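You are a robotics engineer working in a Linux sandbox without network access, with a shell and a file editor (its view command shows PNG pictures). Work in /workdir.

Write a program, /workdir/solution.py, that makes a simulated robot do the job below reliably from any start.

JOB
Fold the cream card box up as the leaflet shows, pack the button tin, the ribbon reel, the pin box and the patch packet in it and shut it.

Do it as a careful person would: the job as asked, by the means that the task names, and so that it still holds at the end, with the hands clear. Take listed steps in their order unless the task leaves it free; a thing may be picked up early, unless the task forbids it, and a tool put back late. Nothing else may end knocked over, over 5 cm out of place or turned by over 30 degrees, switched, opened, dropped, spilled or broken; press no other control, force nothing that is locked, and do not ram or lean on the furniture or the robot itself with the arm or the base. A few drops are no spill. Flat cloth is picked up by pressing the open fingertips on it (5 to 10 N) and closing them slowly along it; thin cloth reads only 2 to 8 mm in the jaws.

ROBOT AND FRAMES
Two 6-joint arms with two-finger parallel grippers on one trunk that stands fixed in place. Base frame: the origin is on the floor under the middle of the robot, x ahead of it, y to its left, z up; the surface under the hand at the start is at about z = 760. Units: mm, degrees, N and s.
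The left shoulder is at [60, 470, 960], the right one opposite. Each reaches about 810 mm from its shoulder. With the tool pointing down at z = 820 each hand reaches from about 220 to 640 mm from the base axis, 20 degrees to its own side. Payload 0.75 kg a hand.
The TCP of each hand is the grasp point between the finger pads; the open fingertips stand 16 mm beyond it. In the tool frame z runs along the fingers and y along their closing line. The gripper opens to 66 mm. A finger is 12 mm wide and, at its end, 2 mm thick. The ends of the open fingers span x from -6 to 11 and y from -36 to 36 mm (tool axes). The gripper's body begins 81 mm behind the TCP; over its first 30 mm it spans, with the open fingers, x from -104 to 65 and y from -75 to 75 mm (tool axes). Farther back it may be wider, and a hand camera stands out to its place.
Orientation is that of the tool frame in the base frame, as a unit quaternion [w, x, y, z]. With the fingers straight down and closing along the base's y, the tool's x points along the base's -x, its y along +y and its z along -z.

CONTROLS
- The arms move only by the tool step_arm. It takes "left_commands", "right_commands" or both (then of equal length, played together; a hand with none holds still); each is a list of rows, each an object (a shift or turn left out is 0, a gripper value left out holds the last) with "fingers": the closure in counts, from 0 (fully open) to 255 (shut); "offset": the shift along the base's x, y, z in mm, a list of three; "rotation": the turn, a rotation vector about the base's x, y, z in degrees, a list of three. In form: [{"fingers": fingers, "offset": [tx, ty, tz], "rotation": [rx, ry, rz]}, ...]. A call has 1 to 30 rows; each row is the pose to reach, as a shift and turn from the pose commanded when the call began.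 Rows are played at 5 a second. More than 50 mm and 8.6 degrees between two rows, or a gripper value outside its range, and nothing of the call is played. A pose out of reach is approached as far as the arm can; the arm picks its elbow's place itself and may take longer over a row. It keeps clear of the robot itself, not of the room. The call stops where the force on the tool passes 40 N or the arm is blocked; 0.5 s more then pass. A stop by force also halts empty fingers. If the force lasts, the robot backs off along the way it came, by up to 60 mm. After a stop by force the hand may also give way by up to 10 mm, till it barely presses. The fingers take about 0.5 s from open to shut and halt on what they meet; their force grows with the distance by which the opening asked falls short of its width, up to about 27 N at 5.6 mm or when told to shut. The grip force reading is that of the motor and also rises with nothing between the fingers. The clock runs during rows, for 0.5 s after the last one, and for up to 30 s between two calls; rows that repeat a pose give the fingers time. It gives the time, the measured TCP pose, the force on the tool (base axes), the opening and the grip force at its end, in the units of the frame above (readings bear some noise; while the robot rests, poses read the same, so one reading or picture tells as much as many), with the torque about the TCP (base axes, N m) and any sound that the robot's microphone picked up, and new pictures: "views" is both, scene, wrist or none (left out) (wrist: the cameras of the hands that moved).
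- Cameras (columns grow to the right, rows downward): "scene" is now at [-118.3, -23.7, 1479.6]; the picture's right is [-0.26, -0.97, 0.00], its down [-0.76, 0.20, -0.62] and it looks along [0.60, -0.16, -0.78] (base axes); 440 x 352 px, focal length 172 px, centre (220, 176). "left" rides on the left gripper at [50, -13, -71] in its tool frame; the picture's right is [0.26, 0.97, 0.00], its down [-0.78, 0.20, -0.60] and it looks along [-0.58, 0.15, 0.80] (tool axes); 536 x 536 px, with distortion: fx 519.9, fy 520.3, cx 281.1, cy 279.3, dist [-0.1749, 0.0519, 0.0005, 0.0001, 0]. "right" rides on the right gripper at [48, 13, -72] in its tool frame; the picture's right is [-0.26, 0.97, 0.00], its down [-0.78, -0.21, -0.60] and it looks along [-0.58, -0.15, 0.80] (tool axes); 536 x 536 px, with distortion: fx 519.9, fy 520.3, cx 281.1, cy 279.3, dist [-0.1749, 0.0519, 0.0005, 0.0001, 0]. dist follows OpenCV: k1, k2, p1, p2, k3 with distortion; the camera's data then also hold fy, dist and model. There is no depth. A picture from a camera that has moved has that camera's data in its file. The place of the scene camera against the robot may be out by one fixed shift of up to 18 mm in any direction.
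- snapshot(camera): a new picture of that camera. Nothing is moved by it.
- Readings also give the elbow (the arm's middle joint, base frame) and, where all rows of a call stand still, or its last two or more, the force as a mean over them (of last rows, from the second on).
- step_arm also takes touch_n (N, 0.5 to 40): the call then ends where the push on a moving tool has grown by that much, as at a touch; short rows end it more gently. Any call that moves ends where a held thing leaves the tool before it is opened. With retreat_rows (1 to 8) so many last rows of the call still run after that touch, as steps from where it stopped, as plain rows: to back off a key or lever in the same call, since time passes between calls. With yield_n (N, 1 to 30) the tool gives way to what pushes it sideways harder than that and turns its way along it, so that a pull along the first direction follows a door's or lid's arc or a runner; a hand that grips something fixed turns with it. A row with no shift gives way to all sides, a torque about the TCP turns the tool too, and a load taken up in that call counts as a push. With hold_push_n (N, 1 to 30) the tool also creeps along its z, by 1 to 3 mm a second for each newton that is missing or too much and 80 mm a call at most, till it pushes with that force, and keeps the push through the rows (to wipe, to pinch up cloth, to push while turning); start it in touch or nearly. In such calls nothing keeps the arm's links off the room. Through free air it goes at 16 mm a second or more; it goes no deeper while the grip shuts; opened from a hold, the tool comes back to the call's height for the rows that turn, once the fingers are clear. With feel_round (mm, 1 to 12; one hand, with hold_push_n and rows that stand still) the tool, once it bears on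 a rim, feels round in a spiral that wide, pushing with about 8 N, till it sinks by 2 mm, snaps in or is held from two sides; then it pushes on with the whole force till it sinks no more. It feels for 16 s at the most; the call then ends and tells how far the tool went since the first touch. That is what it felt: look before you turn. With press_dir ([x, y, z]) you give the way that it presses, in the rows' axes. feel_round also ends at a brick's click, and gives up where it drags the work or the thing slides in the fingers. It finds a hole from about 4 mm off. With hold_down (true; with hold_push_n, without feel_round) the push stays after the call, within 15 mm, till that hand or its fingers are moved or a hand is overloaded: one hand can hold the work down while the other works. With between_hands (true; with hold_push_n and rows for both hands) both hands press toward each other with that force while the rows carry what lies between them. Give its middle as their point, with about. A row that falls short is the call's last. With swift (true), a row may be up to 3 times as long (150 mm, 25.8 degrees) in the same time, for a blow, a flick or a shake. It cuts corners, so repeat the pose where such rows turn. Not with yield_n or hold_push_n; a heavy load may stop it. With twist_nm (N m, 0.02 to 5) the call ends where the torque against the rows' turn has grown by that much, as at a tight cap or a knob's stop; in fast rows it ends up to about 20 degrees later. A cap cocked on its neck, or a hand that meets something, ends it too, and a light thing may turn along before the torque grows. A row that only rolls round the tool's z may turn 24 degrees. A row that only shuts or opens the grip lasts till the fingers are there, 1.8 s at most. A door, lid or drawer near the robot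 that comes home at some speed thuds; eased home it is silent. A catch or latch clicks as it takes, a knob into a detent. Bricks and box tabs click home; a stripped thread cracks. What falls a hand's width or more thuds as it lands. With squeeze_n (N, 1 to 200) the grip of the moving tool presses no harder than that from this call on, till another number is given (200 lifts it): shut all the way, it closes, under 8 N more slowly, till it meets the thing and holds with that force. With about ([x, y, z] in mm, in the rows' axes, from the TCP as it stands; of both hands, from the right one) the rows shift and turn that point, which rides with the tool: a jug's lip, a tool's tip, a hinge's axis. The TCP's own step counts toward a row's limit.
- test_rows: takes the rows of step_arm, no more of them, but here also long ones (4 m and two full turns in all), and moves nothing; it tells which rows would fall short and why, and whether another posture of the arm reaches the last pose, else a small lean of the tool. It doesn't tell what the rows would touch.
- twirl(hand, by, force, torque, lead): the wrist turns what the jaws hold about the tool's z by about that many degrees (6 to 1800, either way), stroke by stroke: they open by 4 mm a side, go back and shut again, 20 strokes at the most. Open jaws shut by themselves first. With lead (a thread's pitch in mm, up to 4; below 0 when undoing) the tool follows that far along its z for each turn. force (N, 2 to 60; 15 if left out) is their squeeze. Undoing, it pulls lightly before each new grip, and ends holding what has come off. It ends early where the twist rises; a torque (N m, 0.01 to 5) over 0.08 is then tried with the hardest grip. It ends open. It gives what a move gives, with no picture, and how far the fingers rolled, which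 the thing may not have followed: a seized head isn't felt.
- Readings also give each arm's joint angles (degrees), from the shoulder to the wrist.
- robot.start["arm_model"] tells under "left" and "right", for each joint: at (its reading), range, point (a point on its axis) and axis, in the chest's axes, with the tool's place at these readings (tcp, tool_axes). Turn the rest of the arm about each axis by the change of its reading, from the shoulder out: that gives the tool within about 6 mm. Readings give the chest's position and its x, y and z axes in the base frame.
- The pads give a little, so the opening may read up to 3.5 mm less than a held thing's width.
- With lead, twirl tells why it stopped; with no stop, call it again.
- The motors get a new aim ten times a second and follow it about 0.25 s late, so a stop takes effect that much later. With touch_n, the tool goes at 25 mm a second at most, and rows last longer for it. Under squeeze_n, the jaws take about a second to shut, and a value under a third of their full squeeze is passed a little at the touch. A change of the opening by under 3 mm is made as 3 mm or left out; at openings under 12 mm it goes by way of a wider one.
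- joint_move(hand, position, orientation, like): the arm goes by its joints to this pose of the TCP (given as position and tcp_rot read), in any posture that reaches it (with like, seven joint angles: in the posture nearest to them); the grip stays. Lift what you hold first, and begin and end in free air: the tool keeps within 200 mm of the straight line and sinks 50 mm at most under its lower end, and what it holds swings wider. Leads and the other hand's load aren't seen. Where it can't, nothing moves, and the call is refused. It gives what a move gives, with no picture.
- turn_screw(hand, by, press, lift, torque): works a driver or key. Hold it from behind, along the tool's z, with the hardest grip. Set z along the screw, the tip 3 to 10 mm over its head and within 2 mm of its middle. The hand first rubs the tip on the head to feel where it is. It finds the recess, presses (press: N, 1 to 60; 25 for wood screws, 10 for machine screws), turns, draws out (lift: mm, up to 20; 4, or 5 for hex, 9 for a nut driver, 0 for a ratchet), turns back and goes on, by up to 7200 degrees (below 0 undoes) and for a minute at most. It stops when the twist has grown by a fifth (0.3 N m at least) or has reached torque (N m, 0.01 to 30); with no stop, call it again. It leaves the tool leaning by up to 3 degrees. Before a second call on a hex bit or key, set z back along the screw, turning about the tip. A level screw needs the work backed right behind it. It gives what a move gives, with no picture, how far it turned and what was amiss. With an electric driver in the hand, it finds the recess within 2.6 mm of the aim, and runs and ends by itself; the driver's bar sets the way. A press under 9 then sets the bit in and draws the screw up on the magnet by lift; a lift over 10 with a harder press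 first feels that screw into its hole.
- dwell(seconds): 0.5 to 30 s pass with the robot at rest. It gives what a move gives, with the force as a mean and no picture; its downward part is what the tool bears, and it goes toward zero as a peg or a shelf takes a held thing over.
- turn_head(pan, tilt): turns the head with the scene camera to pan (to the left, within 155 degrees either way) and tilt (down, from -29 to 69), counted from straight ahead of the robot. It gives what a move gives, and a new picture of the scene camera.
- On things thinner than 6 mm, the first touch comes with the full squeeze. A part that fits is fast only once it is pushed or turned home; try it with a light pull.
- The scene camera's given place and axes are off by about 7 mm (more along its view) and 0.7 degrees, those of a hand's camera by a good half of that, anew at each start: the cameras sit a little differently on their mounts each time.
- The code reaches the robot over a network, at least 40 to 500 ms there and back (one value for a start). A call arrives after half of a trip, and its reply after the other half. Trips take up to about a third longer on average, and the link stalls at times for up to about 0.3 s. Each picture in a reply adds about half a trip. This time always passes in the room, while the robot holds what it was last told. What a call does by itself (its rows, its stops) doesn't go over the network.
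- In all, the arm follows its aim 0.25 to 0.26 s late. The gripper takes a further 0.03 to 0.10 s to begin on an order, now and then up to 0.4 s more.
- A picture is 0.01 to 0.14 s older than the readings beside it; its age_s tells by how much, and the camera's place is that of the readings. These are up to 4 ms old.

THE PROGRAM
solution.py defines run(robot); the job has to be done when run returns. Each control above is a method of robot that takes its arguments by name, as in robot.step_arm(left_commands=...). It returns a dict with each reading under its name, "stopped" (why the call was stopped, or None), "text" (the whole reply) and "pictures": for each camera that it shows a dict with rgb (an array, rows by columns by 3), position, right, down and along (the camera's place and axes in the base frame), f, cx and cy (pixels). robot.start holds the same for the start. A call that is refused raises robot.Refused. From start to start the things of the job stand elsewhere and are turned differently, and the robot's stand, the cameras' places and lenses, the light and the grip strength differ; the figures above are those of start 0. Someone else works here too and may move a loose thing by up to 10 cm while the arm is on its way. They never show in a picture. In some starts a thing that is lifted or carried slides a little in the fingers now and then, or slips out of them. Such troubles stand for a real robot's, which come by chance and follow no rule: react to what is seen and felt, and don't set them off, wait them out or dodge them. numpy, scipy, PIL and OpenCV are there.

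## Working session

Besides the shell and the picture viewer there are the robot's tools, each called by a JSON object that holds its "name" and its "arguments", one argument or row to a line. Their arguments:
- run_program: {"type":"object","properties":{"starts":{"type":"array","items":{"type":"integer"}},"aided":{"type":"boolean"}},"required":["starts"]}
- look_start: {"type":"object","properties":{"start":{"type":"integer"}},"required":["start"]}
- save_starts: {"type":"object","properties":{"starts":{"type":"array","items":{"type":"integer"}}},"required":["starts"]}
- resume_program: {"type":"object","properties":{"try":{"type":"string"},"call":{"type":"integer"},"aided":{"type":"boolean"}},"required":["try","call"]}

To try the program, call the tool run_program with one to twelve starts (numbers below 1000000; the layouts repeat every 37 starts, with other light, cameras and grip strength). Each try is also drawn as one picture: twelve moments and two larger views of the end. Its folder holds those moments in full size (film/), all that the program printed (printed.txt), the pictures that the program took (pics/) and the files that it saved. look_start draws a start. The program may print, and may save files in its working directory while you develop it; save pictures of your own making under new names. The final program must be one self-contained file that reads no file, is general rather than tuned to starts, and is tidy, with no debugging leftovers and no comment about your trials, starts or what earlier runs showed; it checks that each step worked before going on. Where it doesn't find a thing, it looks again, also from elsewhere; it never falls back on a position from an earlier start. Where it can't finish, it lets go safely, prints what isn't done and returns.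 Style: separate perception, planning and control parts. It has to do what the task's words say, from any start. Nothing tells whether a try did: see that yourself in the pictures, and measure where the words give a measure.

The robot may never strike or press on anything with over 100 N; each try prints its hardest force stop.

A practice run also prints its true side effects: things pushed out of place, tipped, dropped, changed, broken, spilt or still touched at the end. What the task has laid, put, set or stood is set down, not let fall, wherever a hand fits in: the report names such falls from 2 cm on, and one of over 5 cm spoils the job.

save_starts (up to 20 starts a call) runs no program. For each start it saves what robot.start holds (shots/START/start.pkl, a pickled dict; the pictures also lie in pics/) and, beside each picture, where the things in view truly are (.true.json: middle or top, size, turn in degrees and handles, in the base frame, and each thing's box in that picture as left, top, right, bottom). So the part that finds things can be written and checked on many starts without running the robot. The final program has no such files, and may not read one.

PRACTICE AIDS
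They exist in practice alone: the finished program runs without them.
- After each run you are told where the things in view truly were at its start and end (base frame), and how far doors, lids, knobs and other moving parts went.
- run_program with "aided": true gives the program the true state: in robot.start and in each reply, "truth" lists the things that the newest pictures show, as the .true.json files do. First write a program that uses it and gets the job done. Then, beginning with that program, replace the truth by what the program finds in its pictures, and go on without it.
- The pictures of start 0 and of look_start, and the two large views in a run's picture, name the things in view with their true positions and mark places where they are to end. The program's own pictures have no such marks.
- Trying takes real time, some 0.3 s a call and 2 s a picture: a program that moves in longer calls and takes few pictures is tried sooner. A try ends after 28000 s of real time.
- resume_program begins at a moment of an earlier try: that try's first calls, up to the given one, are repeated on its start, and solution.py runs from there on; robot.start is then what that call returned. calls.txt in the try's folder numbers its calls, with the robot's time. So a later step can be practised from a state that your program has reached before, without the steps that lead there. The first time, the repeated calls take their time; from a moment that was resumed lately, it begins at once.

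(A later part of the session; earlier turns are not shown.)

```bash
cd /workdir; sed -n 160,332p src/b_perception.py; sed -n 1,215p src/e_job.py
```

```text
def beyond(name):
    """A panel and all that hang on it."""
    return [name] + [far for other in HINGES if PANELS[other][0] == name for far in beyond(other)]


def search_place(view, box, reach, turn, step, blur):
    """The shift and turn on the table, about the box's supposed pose, that fits the picture best."""
    loose = [far for name, doubt in box.doubt.items() if doubt > 5 for far in beyond(name)]
    grid = np.arange(-reach, reach + 0.1, step)
    shifts = np.stack(np.meshgrid(grid, grid, [0.0]), -1).reshape(-1, 1, 3)
    to_camera = inv(view.pose)
    best = (-np.inf, box.pose)
    for angle in np.arange(-turn, turn + 0.01, step / 3):
        trial = Box(box.pose @ turn_about('z', (0, -40, 0), angle), box.angles)
        edges = Edges(view, trial, among=[name for name in NAMES if name not in loose])
        edges.select(~edges.crowded)
        if len(edges.uv) < 10:
            continue
        edges.select(slice(None, None, 1 + len(edges.uv) // 200))
        uv = view.pixels(apply(to_camera @ trial.pose, edges.placed(box.angles)) + shifts @ to_camera[:3, :3].T)
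        contrast = np.clip(edges.strength(view, uv, blur), -0.1, 0.25) - 0.02
        score = (contrast * edges.weight * view.shows(uv)).mean(1)
        if score.max() > best[0]:
            best = (score.max(), shift(*shifts[score.argmax(), 0]) @ trial.pose)
    return best[1]


def search_angle(view, box, camera, name):
    """The angle of one crease that fits the picture best; the expected one is favoured a little."""
    loose = [far for other in beyond(name)[1:] if box.doubt.get(other, 0) > 5 for far in beyond(other)]
    among = [far for far in beyond(name) if far not in loose]
    trials = np.arange(-42.0 if 'ear' in name else -3.0, 110.0, 1.5)
    if 'ear' not in name and box.doubt[name] < 15:
        trials = trials[abs(trials - np.clip(box.angles[name], 0, 100)) < 3.2 * box.doubt[name]]
    scores = -np.minimum(0.1 * ((trials - box.angles[name]) / box.doubt[name]) ** 2, 1.0)
    for k, angle in enumerate(trials):
        edges = Edges(view, Box(box.pose, {**box.angles, name: angle}), camera, among)
        edges.select(view.shows(edges.uv) & ~edges.crowded & edges.swing_with(name))
        if len(edges.uv):
            scores[k] += (np.clip(edges.strength(view, edges.uv[None], 1.3), -0.03, 0.15) - 0.06)[0] @ edges.weight
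    return float(trials[np.argmax(scores)])


class Fit:
    """Fits the box's pose and doubtful angles to one picture.  play: how far the camera may be off (degrees, mm)."""

    def __init__(self, view, box, play=(0.3, 1.0), reach=10.0):
        self.view, self.prior, self.play = view, box, np.repeat(play, 3)
        self.free = [name for name in HINGES if box.doubt.get(name, 0) > 0]
        self.x = np.r_[place_of(box.pose), np.zeros(6), [box.angles[name] for name in self.free]]
        self.expected = self.x.copy()
        self.spread = np.r_[30, 30, 8, self.play, [box.doubt[name] for name in self.free]]
        self.error = self.spread
        loose = [name for name in self.free if box.doubt[name] > 5]
        firm = [name for name in NAMES if not any(name in beyond(other) for other in loose)]
        for share in (1.0, 0.6, 0.4):
            self.refine(max(2.5, share * reach), firm)
        for name in loose:
            self.x[9 + self.free.index(name)] = search_angle(view, self.box(), self.camera(), name)
        for pixels in (4.0, 2.5, 2.0):
            self.refine(pixels, NAMES)
        self.due, self.edges = self.visible(NAMES), self.visible(NAMES)
        if len(self.edges.uv):
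            self.edges.match(view, 2.0).select(abs(self.edges.offset) < 1.2)

    def box(self, x=None):
        x = self.x if x is None else x
        return Box(on_table(*x[:3]), {**self.prior.angles, **dict(zip(self.free, x[9:]))}, self.prior.doubt)

    def camera(self, x=None):
        return self.view.pose @ twist((self.x if x is None else x)[3:9], np.array([0, 0, -100.0]))

    def visible(self, among):
        edges = Edges(self.view, self.box(), self.camera(), among)
        return edges.select(self.view.shows(edges.uv))

    def refine(self, reach, among):
        edges = self.visible(among)
        if reach > 5:
            edges.select(~edges.crowded)
        if len(edges.uv) < 8 or len(edges.match(self.view, reach).uv) < 8:
            return

        def residuals(x):
            box = self.box(x)
            misfit = edges.misfit(self.view, inv(self.camera(x)) @ box.pose, box.angles) / (reach / 3)
            return np.r_[np.sign(misfit) * np.sqrt(np.log1p(misfit ** 2)), (x - self.expected) / self.spread]

        solution = least_squares(residuals, self.x, x_scale=self.spread, max_nfev=12)
        self.x = solution.x
        self.error = np.sqrt(np.diag(np.linalg.inv(solution.jac.T @ solution.jac)))

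    def agreement(self, name=None):
        """The share of the edges, or of those that tell one angle, that the picture bears out, and their number."""
        met, due = [edges.weight @ (~edges.crowded & (edges.swing_with(name) if name else True))
                    for edges in (self.edges, self.due)]
        return met / max(due, 1.0), due

    def merit(self):
        share, due = self.agreement()
        return (share - 0.35) * due

    def sound(self):
        """Whether the picture settles the box's pose."""
        share, due = self.agreement()
        least = 0.46 if due > 150 and self.prior.angles['front'] > 78 else 0.56  # a folded box has many faint edges
        return share > least and due > 50 and self.error[:2].max() < 3.0 and self.error[2] < 0.8

    def edge_on(self, name):
        """Whether a panel is seen edge on, so that its crease may be mistaken for it."""
        flags = self.due.edge_on[self.due.panel == NAMES.index(name)]
        return flags.sum() > len(flags) / 2

    def shows(self, name):
        share, due = self.agreement(name)
        return share > (0.75 if self.edge_on(name) else 0.55) and due > 6

    def confirms(self, name):
        return abs(self.box().angles[name] - self.prior.angles[name]) < 5 and not self.edge_on(name)

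    def result(self):
        box = self.box()
        for name, error in zip(self.free, self.error[9:]):
            box.doubt[name] = float(np.clip(3 * error, 2.0, max(2.0, self.prior.doubt[name])))
        return box


def find_box(view, box):
    """The box near where it was, or farther off if that fits the picture clearly better."""
    def fit_within(reach, turn, step):
        guess = Box(search_place(view, box, reach, turn, step, step), box.angles, box.doubt)
        return Fit(view, guess, reach=2.5 * step)

    fit = fit_within(9, 2, 3.0)
    for search in ((36, 9, 4.0), (114, 48, 6.0)):
        if fit.agreement()[0] < 0.78 or not fit.sound():
            wide = fit_within(*search)
            fit = wide if wide.merit() > 1.1 * fit.merit() + 3 else fit

    # The edges of a wall run side by side, and one may have been taken for another.
    if fit.agreement()[0] < 0.6:
        found = fit.box().pose
        for x, y in ((0, 10), (0, -10), (8, 0), (-8, 0)):
            beside = Fit(view, Box(found @ shift(x, y, 0), box.angles, box.doubt), reach=5.0)
            fit = beside if beside.merit() > fit.merit() + 2 else fit

    # Creases that the picture does not bear out may have been knocked, so they are sought anew.
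    amiss = [name for name in fit.free if fit.agreement(name)[0] < 0.5 and fit.agreement(name)[1] > 6]
    if amiss:
        doubt = {name: 15.0 if 'wing' in name else 7.0
                 for near in amiss for name in beyond(near) if name in fit.free and name != 'top'}
        found = fit.box()
        anew = Fit(view, Box(found.pose, {**found.angles, **{name: box.angles[name] for name in doubt}},
                             {**box.doubt, **doubt}), reach=6.0)
        fit = anew if anew.merit() > fit.merit() + 2 else fit
    return fit


def find_blank(view):
    """The flat blank in a picture of the whole table."""
    best = None
    for y in (-130, -280, -430):
        guess = Box(search_place(view, Box(on_table(430, y, 0)), 130, 30, 7.5, 1.0))
        fit = Fit(view, guess, reach=2.5)
        if best is None or fit.merit() > best.merit():
            best = fit
    return best


OFFSET_SPREAD = np.array([1.5, 0.5, 0.5, 3, 1.5, 3, 0.4, 0.4, 0.4, 3, 3, 6, 0.3, 0.3, 0.3])



# ======================================================================================
# The job
# ======================================================================================

class Job:
    """The steps of the job.  Each looks, plans, acts, and looks again to see that it worked."""

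    def __init__(self, robot):
        self.link = Link(robot)
        self.room = Room()
        self.right, self.left = Hand(self.link, 'right', self.room), Hand(self.link, 'left', self.room)
        self.box = self.tray = self.things = None
        self.scene_fix = np.eye(4)  # what the scene camera's given pose is out by
        self.station_x = self.station = None  # where the box is worked on
        self.tried = []  # tool poses in which a hand has set out to take a thing

    def steps(self):
        return [('find the box and the tray', self.find_work),
                ('fold the sides up', self.fold_sides),
                ('fold the ears in', self.fold_ears),
                ('crease the inner wall', self.crease_hem),
                ('crease the front wall', self.crease_front),
                ('tuck the front wall in', self.tuck_front),
                ('crease the flap and the wings', self.crease_lid),
                ('raise the back wall and the lid', self.raise_lid),
                ('pack the things', self.pack),
                ('shut the box', self.shut)]

    # ---- looking

    def scene(self):
        view = View(self.link.picture('scene'))
        view.pose = self.scene_fix @ view.pose
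        return view

    def survey(self, hand, x=0.0, y=0.0, panels=(), or_else=(), judge=Fit.merit, least=0.0):
        """Updates the box from the hand's camera, which looks at the place (x, y) of it and must see the panels.

        or_else lists other states that the box may be in; the one whose fit the judge rates highest is taken.
        Where less than the share least of the edges agree, the hand looks from elsewhere, and asks a little less.
        A panel that shows faintly counts as seen once its angle comes out the same from several sides.
        """
        tried, doubtful = [], [name for name in panels if self.box.doubt.get(name, 0) > 5]
        aslant = ((0, -15), (0, 25), 15) if hand is self.left else ()  # the box is far for the left arm
        for distance in (310, 380, 330, 420, 350, 400):
            options = viewpoints(hand.arm, self.room, self.box.point(x, y, 10), [distance], *aslant)
            options = [(T, q) for T, q in options if all(abs(q - old).max() > 35 for old in tried)] or options
            if not options:
                continue
            T, q = min(options, key=lambda option: np.linalg.norm(option[1] - hand.q)
                       + view_cost(self.box, option[0] @ hand.arm.mount(), doubtful))
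            tried.append(q)
            hand.travel(T, None if hand.gap == 0 and hand.opening() > 15 else OPEN, hold=1)
            view = hand.look()
            fit = max((find_box(view, box) for box in (self.box, *or_else)), key=judge)
            if fit.sound() and fit.agreement()[0] > least - 0.04 * len(tried):
                unseen = [name for name in doubtful if not (fit.shows(name) or len(tried) > 2 and fit.confirms(name))]
                self.box = fit.result()
                self.box.doubt.update(dict.fromkeys(unseen, 15.0))
                if not unseen:
                    return
        raise Unfinished('the box is not seen as it should be')

    def calibrate(self, hand, targets, box_known):
        """Learns how the hand truly lies from pictures of the blank."""
        views = []
        for count in (10, 7):
            for T in calibration_tour(hand.arm, self.room, self.box, targets, hand.q, count):
                hand.travel(T, OPEN, hold=2)
                views.append(hand.look())
            self.box, agreeing = calibrate_arm(hand.arm, views, self.box, box_known)
            if agreeing >= 7:
                hand.arm.calibrated = True
                return
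        raise Unfinished('the %s hand\'s camera does not make out the blank' % hand.side)

    def park(self, hand):
        side = 1 if hand.side == 'left' else -1
        T = pose(rot('z', -30 * side) @ DOWN, (340, 330 * side if side > 0 else -520, 1040))
        if apart(hand.aim(), T)[0] > 5:
            hand.travel(T, OPEN)

    def alone(self, hand):
        """The hand, once the other one is out of its way."""
        self.park(self.left if hand is self.right else self.right)
        return hand

    # ---- steps

    def find_work(self):
        view = View(self.link.reply['pictures']['scene'])
        blank, tray = find_blank(view), find_tray(view)
        if blank.agreement()[0] < 0.6 or tray is None:
            self.park(self.left)
            self.link.call('turn_head', pan=-15, tilt=52)
            view = self.scene()
            blank, tray = find_blank(view), find_tray(view)
        if blank.agreement()[0] < 0.5 or tray is None:
            raise Unfinished('they are not in sight')
        self.box = blank.box()
        self.room.leaflet_x = max(self.room.leaflet_x, self.box.pose[0, 3] + 155)
        self.park(self.left)
        self.calibrate(self.right, ((0, 60), (0, -40), (0, -170)), box_known=False)
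        self.scene_fix = self.box.pose @ inv(blank.box().pose)
        view.pose = self.scene_fix @ view.pose
        self.tray, places = find_tray(view) or tray
        self.things = {name: Thing(name, (*places[name], place_of(self.tray)[2])) for name in THINGS}

        # The table reaches at least as near as what lies on it, and the box's floor has to stay on the table.
        nearest = min(self.tray_corners()[:, 0].min(), self.box.point(-147, 146, 0)[0], self.box.point(-147, -146, 0)[0])
        self.station_x = float(np.clip(nearest + 110, 388, 410))

    def tray_corners(self):
        return apply(self.tray, [(x, y, 0) for x in (-95, 95) for y in (-95, 95)])

    def shift_box(self, x, y, yaw, within=8.0, look_at=(0, 0)):
        """Brings the box to a place, by a way that keeps off the leaflet and the tray."""
        for _ in range(4):
            here = place_of(self.box.pose)
            if np.hypot(*(here[:2] - (x, y))) < within and abs(here[2] - yaw) < within / 3:
                return
            corner = (min(x, here[0]), min(y, here[1]), yaw)
            side, path = plan_shift(self.right.arm, self.box, [corner, (x, y, yaw)])
            if drag(self.right, path):
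                self.box.pose = on_table(x, y, yaw)
                self.box.expect(side, max(84.0, self.box.angles[side]), 4.0)
            self.survey(self.right, *look_at)
        raise Unfinished('the box does not go where it is drawn')

    def crease(self, name, goal, enough, look_at, strokes=12):
        """Bends a crease toward the goal, stroke by stroke, until it stays at enough, or near it and gives no more."""
        self.survey(self.right, *look_at)
        start = -np.inf
        for _ in range(strokes):
            angle = self.box.angles[name]
            if angle >= enough or enough - 6 < angle < start + 2:
                return
            if self.station is not None:
                cramped = Crease(self.box, name).at(0, OPEN, 8)[0, 3] < NEAREST_X
                self.shift_box(*self.station, within=7 if cramped else 16, look_at=look_at)
            start = max(0.0, self.box.angles[name])
            reached = bend(self.right, plan_crease(self.right.arm, self.box, name), start, goal)
            self.box.expect(name, max(start, rest_angle(reached)), 15.0)
            for far in beyond(name)[1:]:
                if 'ear' in far and reached > 125:  # the flat wall beside it may have pressed it back
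                    self.box.expect(far, -18 if reached > 155 else self.box.angles[far], 12.0)
            self.survey(self.right, *look_at, panels=[name])
        if self.box.angles[name] < enough - 8:
            raise Unfinished('the %s springs back' % name.rstrip('+-'))

    def fold_sides(self):
        """A side that is up is a handle, by which the blank is drawn to where the other one is well reached."""
        first = 1 if Crease(self.box, 'side-').at(0, OPEN, 8)[0, 3] < NEAREST_X else -1
        self.crease(signed('side', first), 162, 76, (50 * first, 20))
        self.station = (self.station_x, min(-245.0, self.tray_corners()[:, 1].min() - 230), 0.0)
        self.shift_box(*self.station, look_at=(0, 60))
        self.park(self.right)
        self.calibrate(self.left, ((0, 90), (0, 170)), box_known=True)
        self.park(self.left)
        self.crease(signed('side', -first), 162, 76, (-50 * first, 20))

    def fold_ears(self):
        for sx, sy in ((1, -1), (1, 1), (-1, 1), (-1, -1)):
            name, side = signed('front ear' if sy > 0 else 'back ear', sx), signed('side', sx)
            for _ in range(3):
                self.shift_box(*self.station, within=20)
                sweep_ear(self.right, plan_ear(self.right.arm, self.box, sx, sy))
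                self.box.expect(name, 72, 14.0)
                self.box.expect(side, min(self.box.angles[side], 74), 6.0)
                self.survey(self.right, 40 * sx, 50 * sy, panels=[name])
                if self.box.angles[name] > 62:
                    break
            else:
                raise Unfinished('an ear springs back')

    def crease_hem(self):
        self.crease('inner', 165, 82, (0, 110))

    def crease_front(self):
        self.room.height = 125.0
        self.crease('front', 84, 32, (0, 80), strokes=6)

    def tuck_front(self):
        self.station = (self.station_x, min(-238.0, self.tray_corners()[:, 1].min() - 105), 0.0)
        for _ in range(3):
            if self.box.angles['front'] < 30:
                self.crease_front()
            self.shift_box(*self.station, look_at=(0, 60))
            for sx in (1, -1):
                if self.box.angles[signed('side', sx)] < 80:  # a pinch stands it up again
                    drag(self.right, plan_shift(self.right.arm, self.box, [place_of(self.box.pose)], [sx])[1])
                    self.box.expect(signed('side', sx), 84, 6.0)
                    self.survey(self.right, 0, 60)
            inward, tuck = -self.box.pose[:3, 1], plan_tuck(self.box)
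            lift, lay = plan_wall(self.left.arm, self.box, [T for T, _ in tuck[::3]])
            anchor = tip_pose(self.box.facing(np.eye(3)), self.box.point(30, -30, CARD))
            self.right.travel(self.right.over(anchor), OPEN)
            self.right.stand(anchor, 20)
            raise_wall(self.left, lift, lay, inward)
            self.right.rise()
            swing_down(self.right, tuck)
            clicked = press_top(self.left, plan_press(self.left.arm, self.box, tuck[-1][0], self.left.q),
                                self.right, inward)
            self.park(self.left)
            sprung = self.box.but({'side+': 82, 'side-': 82, 'front ear+': 80, 'front ear-': 80, 'inner': 80}, 6.0)
            sprung.expect('front', 40, 15.0)
            self.box, mistrust = self.box.but(TUCKED), 0.0 if clicked else 0.12
            self.survey(self.right, 0, 40, or_else=[sprung],
                        judge=lambda fit: fit.agreement()[0] - mistrust * (fit.prior.angles['front'] > 78))
            if self.box.angles['front'] > 78:
                return
        raise Unfinished('its tabs do not stay in their slots')
```

```bash
cd /workdir; cat dev/ev.py; python3 dev/ev.py 102_start27 14 15 16; ls runs/102_start27 | tail -20
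```

```text
import sys; sys.path.insert(0,'/workdir/dev')
from lib import *
from multiprocessing import Pool
ABBR=lambda k:k.replace('front ear','fe').replace('back ear','be').replace('side','s').replace('wing','w')
def one(a):
    run,n,show=a
    v,b,d=load(run,n)
    if not show and not any(b.doubt.values()): return None
    T,A=d['true']; t=time.time(); A=dict(A)
    fit=find_box(v,b); r=fit.box()
    A['inner']=A.get('inner',0)+A.get('top',0)-r.angles['top']; A['top']=r.angles['top']
    bad=[k for k in HINGES if abs(r.angles[k]-A.get(k,0))>6 and fit.agreement(k)[1]>6]
    s=' '.join(map(str,(run,n,place_of(r.pose)-place_of(T),'%.2f/%.0f'%fit.agreement(),' '.join('%s=%.0f(%+.0f p%.0f %.2f/%.0f)'%(ABBR(k),A.get(k,0),r.angles[k]-A.get(k,0),b.angles[k],*fit.agreement(k)) for k in bad),'%.1fs'%(time.time()-t))))
    return s,bool(bad) or not fit.sound(),draw(v,r,fit.camera()) if show else None
if __name__=='__main__':
    ns=[int(x) for x in sys.argv[2:]]; jobs=[]
    for run in sys.argv[1].split(','):
        jobs+=[(run,int(f[-7:-4]),bool(ns)) for f in sorted(glob.glob('/workdir/runs/%s/v*.pkl'%run)) if not ns or int(f[-7:-4]) in ns]
    res=[r for r in Pool(2).map(one,jobs) if r]
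    for s,bad,_ in res:
        if bad or ns: print(s)
    print(sum(b for _,b,_ in res),'of',len(res))
    if ns: montage([r[2] for r in res],min(3,len(res)))
102_start27 14 [2.2 5.4 1. ] 0.81/270  0.3s
102_start27 15 [3.4 6.8 1.1] 0.77/187 s-=76(+24 p82 0.82/112) 2.9s
102_start27 16 [3.7 6.3 1. ] 0.79/174 s-=76(+25 p100 0.72/88) 0.2s
2 of 3
v024.pkl
v024.png
v025.pkl
v025.png
v026.pkl
v026.png
v027.pkl
v027.png
v028.pkl
v028.png
v029.pkl
v029.png
v030.pkl
v030.png
v031.pkl
v031.png
v032.pkl
v032.png
v033.pkl
v033.png
```

View /workdir/v/a.png

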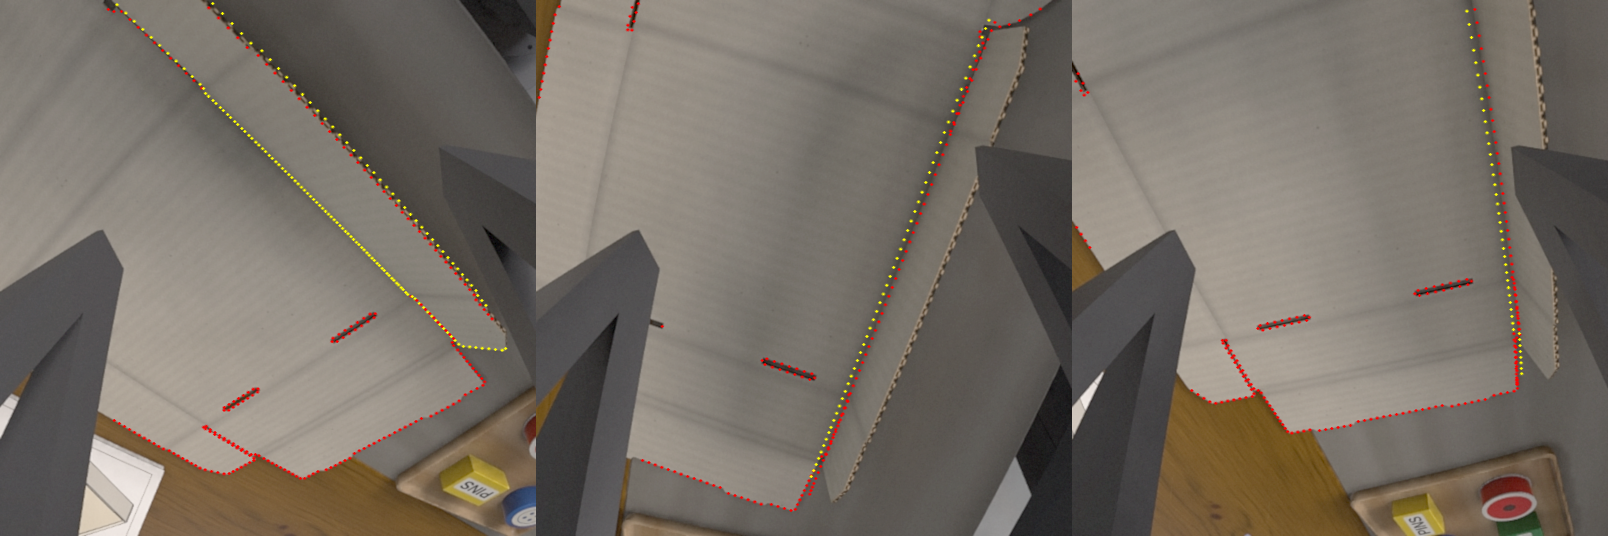

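```bash
cd /workdir; sed -n 60,160p src/b_perception.py; cat dev/ev2.py; sed -n '/^def slant_cost/,/^def calibration_tour/p' src/c_planning.py
```

```text
        uv = uv.astype(np.float32)
        return (cv2.remap(self.gradients[blur], uv[..., 0], uv[..., 1], cv2.INTER_LINEAR) * normals).sum(-1)


class Edges:
    """The edges of the box that a camera should see: points on the panels, and their places in the picture."""

    def __init__(self, view, box, camera=None, among=NAMES):
        camera = view.pose if camera is None else camera
        frames = panel_frames(box.angles)
        stack = np.array([frames[name] for name in NAMES])
        eye = apply(inv(box.pose), camera[:3, 3])
        eyes = np.array([apply(inv(frame), eye) for frame in stack])

        if box.angles['top'] + box.angles['inner'] > 170:  # the inner wall covers them
            among = [name for name in among if 'front ear' not in name]
        rows = SAMPLES[np.isin(SAMPLES[:, 0], [NAMES.index(name) for name in among])]
        panel, joined, beside = rows[:, [0, 5, 6]].astype(int).T
        upper = eyes[panel, 2] > CARD / 2
        bend = np.degrees(np.arccos(np.clip((stack[panel, :3, 2] * stack[joined, :3, 2]).sum(1), -1, 1)))
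        crease = joined >= 0
        inset = np.where(crease & upper, CARD / 2 * np.tan(np.radians(np.minimum(bend, 120) / 2)), 0)
        points = np.c_[rows[:, 1:3] - inset[:, None] * rows[:, 3:5], upper * CARD]
        outward = np.c_[rows[:, 3:5], np.zeros(len(rows))]
        sight = eyes[panel] - points
        sight /= np.linalg.norm(sight, axis=1, keepdims=True)
        cut_shows = ~crease & ((sight * outward).sum(1) > 0.15)
        level = stack[panel, 2, 2] > 0.97
        keep = np.where(crease, (bend > 35) & (abs(sight[:, 2]) > 0.2), cut_shows | (abs(sight[:, 2]) > 0.1))

        # Where the cut face of a raised panel shows, it is a dark band with a second border.
        band = cut_shows & ~level & ((sight * outward).sum(1) > 0.5)
        pick = np.r_[np.flatnonzero(keep), np.flatnonzero(band)]
        second = np.arange(len(pick)) >= keep.sum()
        self.panel, self.points = panel[pick], points[pick]
        self.points[second, 2] = CARD - self.points[second, 2]
        across = np.c_[np.zeros((len(pick), 2)), np.where(upper[pick] ^ second, -1.0, 1.0)]
        away = np.where(cut_shows[pick, None], across, outward[pick])
        self.darker = ~crease[pick] & ~second & (level | cut_shows)[pick]
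        self.crowded = (beside[pick] >= 0) & ~crease[pick] & level[pick] & (stack[beside[pick], 2, 2] > 0.97)
        self.weight = np.where(crease[pick], 0.5, 1.0)
        self.edge_on = abs(sight[pick, 2]) < 0.1

        to_camera = inv(camera) @ box.pose
        placed = self.placed(box.angles)
        self.uv = view.pixels(apply(to_camera, placed))
        step = [view.pixels(apply(to_camera, placed + np.einsum('nij,nj->ni', stack[self.panel, :3, :3], d))) - self.uv
                for d in (np.cross((0, 0, 1), outward[pick]), away)]
        self.normals = step[0][:, ::-1] * (1, -1) / (np.linalg.norm(step[0], axis=1, keepdims=True) + 1e-9)
        self.normals *= np.sign((self.normals * step[1]).sum(1) + 1e-12)[:, None]
        unhidden = apply(to_camera, placed)[:, 2] > 30
        for index, name in enumerate(NAMES):
            ray = apply(inv(stack[index]), placed) - eyes[index]
            for face in (0.3, CARD - 0.3):
                t = (face - eyes[index, 2]) / np.where(abs(ray[:, 2]) < 1e-6, 1e-6, ray[:, 2])
                before = (t > 0) & ((1 - t) * np.linalg.norm(ray, axis=1) > 3.5) & (self.panel != index)
                if before.any():
                    hit = eyes[index] + t[:, None] * ray
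                    unhidden &= ~(before & inside(PANELS[name][3], hit[:, 0], hit[:, 1]))
        self.select(unhidden)

    def select(self, mask):
        for key, value in vars(self).items():
            setattr(self, key, value[mask])
        return self

    def swing_with(self, name):
        """Which points lie far enough beyond a crease to tell its angle."""
        _, middle, outward, _ = PANELS[name]
        hanging = np.isin(self.panel, [NAMES.index(far) for far in beyond(name)])
        return hanging & ((self.points[:, :2] - middle) @ outward > 18)

    def placed(self, angles):
        """The points in the box's frame."""
        frames = panel_frames(angles)
        stack = np.array([frames[name] for name in NAMES])[self.panel]
        return np.einsum('nij,nj->ni', stack[:, :3, :3], self.points) + stack[:, :3, 3]

    def strength(self, view, uv, blur):
        """Contrast of each edge at the places uv (trials, edges, 2)."""
        step = view.darkening(uv, self.normals, blur)
        return np.where(self.darker, step, 0.8 * abs(step))

    def match(self, view, reach):
        """Keeps the edges that are found within reach pixels, and notes where."""
        steps = np.arange(-reach, reach + 0.01, 0.5)
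        s = self.strength(view, self.uv + steps[:, None, None] * self.normals, 1.0).T
        merit = np.sqrt(np.clip(s, 0, None)) * np.exp(-0.5 * (steps / (0.8 * reach)) ** 2)
        merit[:, 1:-1] *= (s[:, 1:-1] >= s[:, :-2]) & (s[:, 1:-1] > s[:, 2:])
        merit[:, [0, -1]] = 0
        k, n = np.clip(merit.argmax(1), 1, len(steps) - 2), np.arange(len(s))
        a, b, c = s[n, k - 1], s[n, k], s[n, k + 1]
        self.offset = steps[k] + 0.25 * (a - c) / np.minimum(a - 2 * b + c, -1e-6)
        self.found = self.uv + self.offset[:, None] * self.normals
        self.weight = self.weight * np.clip(b / 0.1, 0, 1)
        return self.select((merit[n, k] > 0) & (b > 0.04))

    def misfit(self, view, to_camera, angles):
        uv = view.pixels(apply(to_camera, self.placed(angles)))
        return ((uv - self.found) * self.normals).sum(1) * self.weight

import sys; sys.path.insert(0,'/workdir/dev')
from lib import *
from multiprocessing import Pool
def one(a):
    v,b,d=load(*a)
    ks=[k for k,x in b.doubt.items() if x>=10]
    if not ks or b.angles['back']>50: return None
    fit=find_box(v,b); r=fit.box(); A=dict(d['true'][1]); A['inner']=A.get('inner',0)+A.get('top',0)-r.angles['top']
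    return a,{k:(A.get(k,0),r.angles[k],fit.shows(k) and fit.sound(),*fit.agreement(k)) for k in ks}
if __name__=='__main__':
    jobs=[(f.split('/')[-2],int(f[-7:-4])) for f in sorted(glob.glob('/workdir/runs/097_start*/v*.pkl'))]
    res=dict(r for r in Pool(2).map(one,jobs,8) if r); pickle.dump(res,open('ev2_%s.pkl'%sys.argv[1],'wb'))
    L=[(a,k,*x) for a,r in res.items() for k,x in r.items()]
    print(len(L),'unseen',sum(not x[4] for x in L),'wrong',sum(x[4] and abs(x[2]-x[3])>7 for x in L))
    for x in L:
        if x[4] and abs(x[2]-x[3])>7: print(x[0],x[1],'%.0f %.0f %.2f/%.0f'%(x[2],x[3],x[5],x[6]))
    print('unseen:',[(x[0][0][9:],x[0][1],x[1],round(x[3]-x[2])) for x in L if not x[4]])
def slant_cost(box, name, camera):
    """A panel shows ill edge on, and from far off its line, where two angles look alike."""
    parent, middle, outward, _ = PANELS[name]
    x, y, z = apply(inv(box.pose @ panel_frames(box.angles)[parent]), camera[:3, 3]) - (*middle, 0)
    out = np.dot((x, y), outward)
    sight, angle = bearing((out, z)), box.angles[name]
    slant = abs(sight - min(angle, 40)) * min(1.0, np.hypot(out, z) / 150)
    return 6 * max(0.0, slant - 62) + (0.0 if 'ear' in name else 10 * max(0.0, 13 - abs(sight - angle)))


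def view_cost(box, camera, panels):
    """How ill a camera's place suits the telling of some panels' angles.  The lid shows best aslant from the side."""
    along = box.pose[:3, :3].T @ camera[:3, 2]
    return sum(500 * (1 - abs(along[0])) if name == 'lid' else slant_cost(box, name, camera) for name in panels)


def calibration_tour(arm, room, box, targets, q, count):
```

```bash
cd /workdir; sed -n 1,420p src/d_control.py
```

```text
# ======================================================================================
# Control
# ======================================================================================

class Link:
    """The robot, and its newest reply."""

    def __init__(self, robot):
        self.robot = robot
        self.reply = robot.start
        self.clicks = 0
        self.hands = []

    def call(self, control, **arguments):
        reply = getattr(self.robot, control)(**arguments)
        if 'left_position' in reply:
            self.reply = reply
        self.clicks += sum(line.count('click') for line in re.findall('heard.*', reply['text']))
        return reply

    def picture(self, camera):
        return self.call('snapshot', camera=camera)['pictures'][camera]


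class Hand:
    """Moves one soft arm along true poses: its orders allow for sag, friction and the push that is wanted."""

    def __init__(self, link, side, room):
        self.link, self.side, self.room, self.arm = link, side, room, Arm(side)
        self.q = self.joints()  # what the arm is meant to be at
        self.gap = OPEN
        self.push = np.zeros(3)
        self.slack = np.zeros(6)  # at which end of its friction each joint stands
        self.bias = np.zeros(6)
        self.ordered = forward(side, self.q - SAG * weight_torques(joint_frames(side, self.q)))
        self.in_step = False  # whether the robot's commanded pose is known to be self.ordered
        link.hands.append(self)

    def reading(self, name):
        return self.link.reply[self.side + '_' + name]

    def read_pose(self):
        w, x, y, z = self.reading('tcp_rot')
        return pose(Rotation.from_quat((x, y, z, w)).as_matrix(), self.reading('position'))

    def joints(self):
        return inverse(self.side, self.read_pose())

    def now(self):
        return self.arm.tool(self.joints())

    def aim(self):
        return self.arm.tool(self.q)

    def opening(self):
        return self.reading('finger_gap')

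    def force(self):
        return np.array(self.link.reply.get(self.side + '_mean force', self.reading('wrist_force')))

    def tipping(self):
        """The torque on the hand about the point between its fingertips."""
        return self.reading('moment') - np.cross(self.now()[:3, :3] @ TIP, self.force()) / 1000

    def error(self):
        return apply(self.now(), TIP) - apply(self.aim(), TIP)

    def order(self, q):
        """The pose to command so that the joints come to q and the fingertips push with self.push."""
        chain = joint_frames(self.side, q)
        weight, load = weight_torques(chain), torques(chain, apply(chain[-1], TIP), self.push)
        loaded = 1.7 * np.clip(load / 4, -1, 1)
        self.slack = np.clip(self.slack + 5 * (q - self.q) + np.clip(0.15 * load, -0.4, 0.4),
                             np.maximum(loaded, 0) - 1, np.minimum(loaded, 0) + 1)
        self.q = q
        friction = np.array([0.18, 0.2 + 0.085 * abs(weight[1]), 0.33, 0.2, 0.23, 0.15])
        return forward(self.side, q - SAG * weight + COMPLIANCE * load + self.slack * friction + self.bias)

    def row(self, T, gap):
        return {'offset': (T[:3, 3] - self.ordered[:3, 3]).tolist(),
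                'rotation': rotvec(T[:3, :3] @ self.ordered[:3, :3].T).tolist(),
                'fingers': float(np.clip((65.9 - gap) / 0.2595, 0, 255)) if gap > 0 else 255.0}

    def send(self, orders, **options):
        """Plays (pose, gap) orders, while another hand keeps up its push.  Tells whether they ran to their end."""
        while orders:
            distance, angle = apart(self.ordered, orders[0][0])
            steps = int(max(distance / 45, angle / 8)) + 1
            orders = [(blend(self.ordered, orders[0][0], k / steps), orders[0][1]) for k in range(1, steps)] + orders
            played = {self: orders[:30]}
            played.update({other: [(other.order(other.q), other.gap)] * len(played[self])
                           for other in self.link.hands if other is not self and other.push.any()})
            reply = self.link.call('step_arm', **options, **{
                hand.side + '_commands': [hand.row(*order) for order in rows] for hand, rows in played.items()})
            done = len(played[self])
            if 'out of reach' in reply['text']:
                self.in_step = False
            for hand, rows in played.items():
                hand.ordered = rows[-1][0]
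            if reply['stopped']:  # a stop sets the commanded pose of both hands to the measured one
                for hand in self.link.hands:
                    hand.ordered, hand.in_step = hand.read_pose(), False
            if reply['stopped'] and 'held thing left' not in reply['stopped']:
                for hand in self.link.hands:
                    hand.q, hand.push, hand.slack, hand.bias = hand.joints(), np.zeros(3), np.zeros(6), np.zeros(6)
                return False
            if reply['stopped']:
                done = int(re.search(r'row (\d+)', reply['stopped']).group(1)) - 1
            orders = orders[done:]
        return True

    def follow(self, path, speed=6.0, gap=None, hold=0, push=(0, 0, 0), **options):
        """Goes along poses, or (pose, gap) pairs, at speed mm a row, and stays for hold more rows."""
        if gap is not None:
            self.gap = gap
        waypoints, start = [], self.aim()
        for item in path:
            T, end_gap = item if isinstance(item, tuple) else (item, self.gap)
            distance, angle = apart(start, T)
            steps = int(max(distance / speed, angle / min(7.0, 0.6 * speed))) + 1
            waypoints += [(self.arm.joints(blend(start, T, t)), self.gap + t * (end_gap - self.gap))
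                          for t in np.arange(1, steps + 1) / steps]
            start, self.gap = T, end_gap
        if any(q is None for q, _ in waypoints):
            raise Unfinished('a pose is out of the %s hand\'s reach' % self.side)
        waypoints += [(waypoints[-1][0] if waypoints else self.q, self.gap)] * hold
        orders = []
        for q, row_gap in waypoints:
            self.push = self.push + np.clip(np.asarray(push, float) - self.push, -3, (3, 3, 6))
            orders.append((self.order(q), row_gap))
        return self.send(orders, **options)

    def travel(self, T, gap=None, hold=0):
        """A free move along a line in joint space, kept from dipping and from swinging out to the leaflet."""
        start, end = self.q, self.arm.joints(T)
        if end is None:
            raise Unfinished('a pose is out of the %s hand\'s reach' % self.side)
        floor = min(self.aim()[2, 3], T[2, 3])
        allowed = max(self.room.overreach(self.aim()), self.room.overreach(T))
        path, previous = [self.aim()], self.aim()
        for t in np.linspace(0, 1, int(abs(end - start).max() / 2) + 2)[1:]:
            plain = self.arm.tool(start + t * (end - start))
            raised = shift(min(0.0, allowed - self.room.overreach(plain)), 0, max(0.0, floor - plain[2, 3])) @ plain
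            here = raised if self.arm.joints(raised) is not None else plain
            distance, angle = apart(path[-1], here)
            if distance > 34 or angle > 6.9:
                path.append(previous)
            previous = here
        if not self.follow(path[1:] + [T], 35, gap, hold):
            raise Unfinished('the %s hand met something on its way' % self.side)
        self.get_in_step()

    def get_in_step(self):
        """After a stop the commanded pose is uncertain; in free air it can be set anew."""
        if not self.in_step or np.linalg.norm(self.error()) > 10:
            T = self.order(self.q)
            x, y, z, w = Rotation.from_matrix(T[:3, :3]).as_quat().tolist()
            self.link.call('joint_move', hand=self.side, position=T[:3, 3].tolist(), orientation=[w, x, y, z],
                           like=self.reading('joint angles'))
            self.ordered, self.in_step = T, True

    def servo(self, path, speed=3.0, within=1.2, tries=3, limit=28.0, gap=None, hold=0, **options):
        """Follows a path, then leans into what error is left.  Tells whether the hand got there."""
        self.follow(path, speed, gap, hold, **options)
        for _ in range(tries):
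            error = np.linalg.norm(self.error())
            if error < within or np.linalg.norm(self.force()) > limit:
                break
            self.bias = self.bias + (self.q - self.joints()) * min(1.0, 5 / error)
            self.follow([], hold=1, **options)
        return np.linalg.norm(self.error()) < 2 * within

    def relax(self):
        """Takes the leaning back."""
        orders, steps = [], int(abs(self.bias).max() / 0.4) + 1
        if self.bias.any():
            for self.bias in np.linspace(self.bias, np.zeros(6), steps + 1)[1:]:
                orders.append((self.order(self.q), self.gap))
        self.send(orders)

    def trimmed(self, force):
        """The push to ask for next, so that the hand comes to press down with this force."""
        return np.array([*self.push[:2], np.clip(self.push[2] - 0.6 * (force - self.force()[2]), -force - 15, 0)])

    def press(self, force, within=3.0, aside=(0, 0)):
        push = (*aside, min(self.push[2], -0.7 * force))
        for _ in range(5):
            self.follow([], hold=max(2, int(abs(push[2] - self.push[2]) / 3) + 1), push=push)
            if abs(self.force()[2] - force) < within:
                break
            push = self.trimmed(force)

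    def ease_off(self, force=0.0):
        self.follow([], hold=int(np.ceil(max(abs(self.push[:2]).max() / 3, (-self.push[2] - force) / 6, 0))),
                    push=(0, 0, -force))

    def stand(self, T, force, gap=OPEN):
        """Sets the fingertips down from above at the pose T, and presses."""
        self.servo([(above(T, 7), gap)], 10, within=1.0, tries=2)
        self.follow([T], 2)
        self.press(force)

    def over(self, T):
        """The pose straight above T at which the fingertips are clear."""
        return above(T, max(0.0, TABLE + self.room.height - apply(T, TIP)[2]))

    def toward(self, T):
        """The farthest pose on the way to T that the arm reaches."""
        steps = [blend(self.aim(), T, t) for t in np.linspace(1, 0, 11)]
        return next((step for step in steps if self.arm.ease(step) > -3), steps[-1])

    def rise(self):
        """Lets the push go and draws the hand straight up."""
        self.ease_off(min(12.0, -self.push[2]))
        self.follow([self.toward(above(self.aim(), 7))], 3)
        self.bias = np.zeros(6)
        self.follow([self.toward(self.over(self.aim()))], 18)
        self.get_in_step()

    def look(self):
        picture = self.link.picture(self.side)
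        view = View(picture, self.now() @ self.arm.mount())
        view.joints = self.joints()
        view.mask_fingers(self.arm.mount(), self.opening(), 7 if self.arm.calibrated else 32)
        return view


def outer_bears(hand, crease):
    """Whether the outer fingertip of a hand that stands at a crease takes a good part of its push."""
    return hand.tipping() @ crease.axis > -0.15


def level(hand, crease, depth, tilt):
    """Tilts a hand that stands on both fingertips till the outer one is just off the table.  Gives the tilt."""
    while tilt < -1.3 and outer_bears(hand, crease):
        tilt += 0.4
        hand.follow([crease.at(tilt, OPEN, depth)], hold=1, push=hand.push)
    return tilt


def catch_edge(hand, crease, start, depth, tilt):
    """Closes the outer finger on the panel's edge.  Gives how much farther in than planned the inner one stands."""
    gap = crease.gap(start, depth, tilt)
    hand.follow([(crease.at(tilt, gap + 2, depth), gap + 2)], 1.5, push=hand.push, squeeze_n=9)
    hand.follow([crease.at(tilt, gap, depth)], 5, gap=gap - 13, hold=3, push=hand.push)
    for _ in range(4 if start < 5 and depth > 7 else 0):  # down the cut face, as low as the table lets it
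        if not outer_bears(hand, crease):
            tilt -= 0.3
            hand.follow([crease.at(tilt, gap, depth)], hold=1, push=hand.push)
    for raised in np.arange(tilt + 0.7, -0.6, 0.7):  # gently, while the fingertip may be caught on the table
        hand.follow([crease.at(raised, gap, depth)], hold=2, push=hand.push,
                    squeeze_n=9 if outer_bears(hand, crease) else crease.squeeze(start))
    return hand.opening() - gap + 1


def get_footing(hand, crease, start, force):
    """Stands the inner fingertip by the crease and catches the edge.  Gives the depth and its surplus, or None."""
    depth = wanted = crease.depth(start)
    nearest, farthest = crease.footing if start < 8 else (-np.inf, np.inf)
    first_tilt = -3.1 if start < 12 else 0.0
    hand.travel(hand.over(crease.at(0, OPEN, depth - crease.detour)), OPEN)
    if crease.detour:
        hand.follow([crease.at(first_tilt, OPEN, depth - crease.detour, 8)], 10)
    for _ in range(3):
        hand.stand(crease.at(first_tilt, OPEN, depth), force)
        surplus = catch_edge(hand, crease, start, depth, level(hand, crease, depth, first_tilt)) if start < 32 else 0.0
        if nearest < depth + surplus < farthest:
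            return depth, float(np.clip(surplus, -6, 4))
        stood, gap = crease.depth_of(hand.now(), hand.opening()), hand.opening() + 4
        hand.follow([(crease.at(0, gap, stood), gap)], 2, hand.opening(), push=hand.push)
        hand.ease_off(8)
        hand.follow([above(hand.aim(), 8)], 3)
        if surplus < -9:  # the edge is not where it was seen
            break
        depth = wanted + np.clip(stood - depth - surplus, -5, 5)
    return None


def bend(hand, crease, start, goal):
    """One stroke.  Gives the angle that the panel got to, which may be less than planned."""
    force = 26 if start < 5 else 23 if crease.depth(start) < 16 else 19
    footing = get_footing(hand, crease, start, force)
    if footing is None:
        hand.rise()
        return start
    depth, surplus = footing
    reached, tilt, gap = start, 0.0, crease.gap(start, depth, 0)
    rows = ([(start, 1.5, gap + surplus)] if start < 12 else []) + crease.stroke(start, goal, depth + surplus)
    for part in np.array_split(rows, (len(rows) + 3) // 4) if rows else []:
        riding = start < 32 and part[0][0] - part[0][1] < 38
        path = [(crease.at(t, g - 1, depth), g - (np.interp(a - t, (14, 26), (11, 5)) if riding else 1)) for a, t, g in part]
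        angle, tilt, gap = part[-1]
        ran = hand.follow(path, 8 if not riding else 3 if start < 5 and angle < 25 else 6, path[0][1] if riding else None,
                          push=hand.trimmed(force if angle < 140 else force + 4),
                          squeeze_n=crease.squeeze(start) if riding else 25)
        if not ran or hand.error()[2] > 4.5 or (riding and hand.opening() < gap - 9):  # jammed, or slipped off
            break
        reached = angle

    hand.ease_off(8)  # opening the tilted jaws drives the inner fingertip down
    gap = min(OPEN, hand.opening() + 6)
    hand.follow([(crease.at(tilt, gap, depth), gap)], 2, hand.opening(), push=hand.push)
    hand.follow([(crease.at(t, OPEN, depth), OPEN) for t in (min(tilt, 25), 0)], 5, push=hand.push)
    hand.rise()
    return reached


def sweep_ear(hand, rows):
    hand.travel(hand.over(rows[0][0]), OPEN)
    hand.stand(rows[0][0], 23)
    if all(hand.follow([row], 7, push=hand.trimmed(23), squeeze_n=12) for row in rows[1:9]):
        hand.follow([rows[9][0]], gap=0, hold=3, push=hand.push)
        hand.follow(rows[7:3:-1], 4, gap=12, push=(0, 0, -14))
    hand.follow([], gap=62.0, hold=2)
    hand.rise()


def drag(hand, path):
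    """Takes the box by a wall and draws it over the table.  Tells whether the jaws held the card."""
    hand.travel(hand.over(path[0]), 34.0)
    hand.follow(path[:1], 9)
    hand.follow([], gap=0, hold=6, squeeze_n=25)
    held = hand.reading('grasp_force') > 10 and hand.opening() < 8
    if held:
        hand.servo(path[1:], 7, within=2.0, tries=2)
        hand.relax()
    hand.follow([], gap=34.0, hold=3)
    hand.rise()
    return held


def raise_wall(hand, lift, lay, inward):
    """Stands the front wall up and lays the inner wall over the ears, as far as it goes with ease."""
    hand.travel(drawn_back(lift[0][0], 95), OPEN)
    hand.servo(lift[:1], 10, within=2.0, tries=1)
    hand.servo(lift[1:], 4, within=2.0, limit=14, push=3 * inward)
    for step in lay:
        hand.servo([step], within=2.0, limit=14, tries=2, squeeze_n=16)
        if hand.force()[2] > 16 or hand.reading('grasp_force') > 8:
            break


def swing_down(hand, path):
    hand.follow([(hand.over(path[0][0]), path[0][1])], 15)
    hand.servo(path[:1], 8, tries=2)
    for step in path[1:]:
        hand.servo([step], within=2.5, limit=24, tries=2, squeeze_n=20)


def press_top(presser, press, holder, inward):
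    """Presses on the top of the front wall while the other hand's jaws work the tabs over their slots.

    Tells whether they were heard to click.
    """
    clicks = presser.link.clicks
    presser.relax()
    presser.follow([drawn_back(presser.aim(), 70)], 8)
    presser.travel(press[0], 0.0)
    presser.servo(press[1:2], 5, tries=2)
    presser.follow(press[2:], 2)
    for force in (26, 29, 31, 33, 34):
        holder.follow([], gap=13.0, hold=2)
        if presser.link.clicks >= clicks + 2:
            break
        presser.press(force, within=2.0, aside=0.4 * force * inward[:2])
        holder.follow([], gap=0.0, hold=5, squeeze_n=20)
    holder.follow([], gap=34.0, hold=2)
    holder.relax()
    holder.rise()
    presser.rise()
    return presser.link.clicks > clicks


def pinch_corner(hand, rows):
    hand.travel(hand.over(rows[0][0]), OPEN)
    hand.servo(rows[:1], 10, within=2.0, tries=1)
    hand.follow(rows[1:4], 5, squeeze_n=25)
    hand.follow(rows[4:], 3, hold=3)
    hand.follow(rows[3:0:-1], 6)
    hand.rise()


def grip_card(hand, T, approach=70):
    """Comes along the fingers to a wall or flap and shuts the jaws on it.  Tells whether they hold card."""
    hand.travel(drawn_back(T, approach), 36.0)
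    hand.servo([T], 8, within=1.5, tries=2)
    hand.follow([], gap=0.0, hold=6, squeeze_n=27)
    return hand.reading('grasp_force') > 10 and hand.opening() < 8


def let_go(hand, length=70):
    """Takes the push back, opens the jaws and draws them off along the fingers."""
    hand.ease_off()
    hand.relax()
    hand.follow([], gap=36.0 if hand.reading('grasp_force') > 5 and hand.opening() > 1 else None, hold=3)
    hand.follow([drawn_back(hand.aim(), length)], 10)
    hand.get_in_step()


def lower(hand, T):
    """Goes straight down to a pose, stage by stage.  Tells whether the way was free."""
    for height in (46, 26, 6):
        if hand.aim()[2, 3] > T[2, 3] + height:
            hand.follow([above(T, height)], 7)
            if hand.error()[2] > 12:
                return False
    hand.servo([], within=1.0, tries=2, limit=14)
    hand.follow([T], 2, hold=1)
    return hand.error()[2] < 12


def holding(hand, hold):
    return abs(hand.opening() - hold.width + 1) < 5 and hand.reading('grasp_force') > 3


def take(hand, hold, thing):
    """Grips a thing from above and lifts it.  Tells whether it came along."""
    T = hold.on(thing)
```

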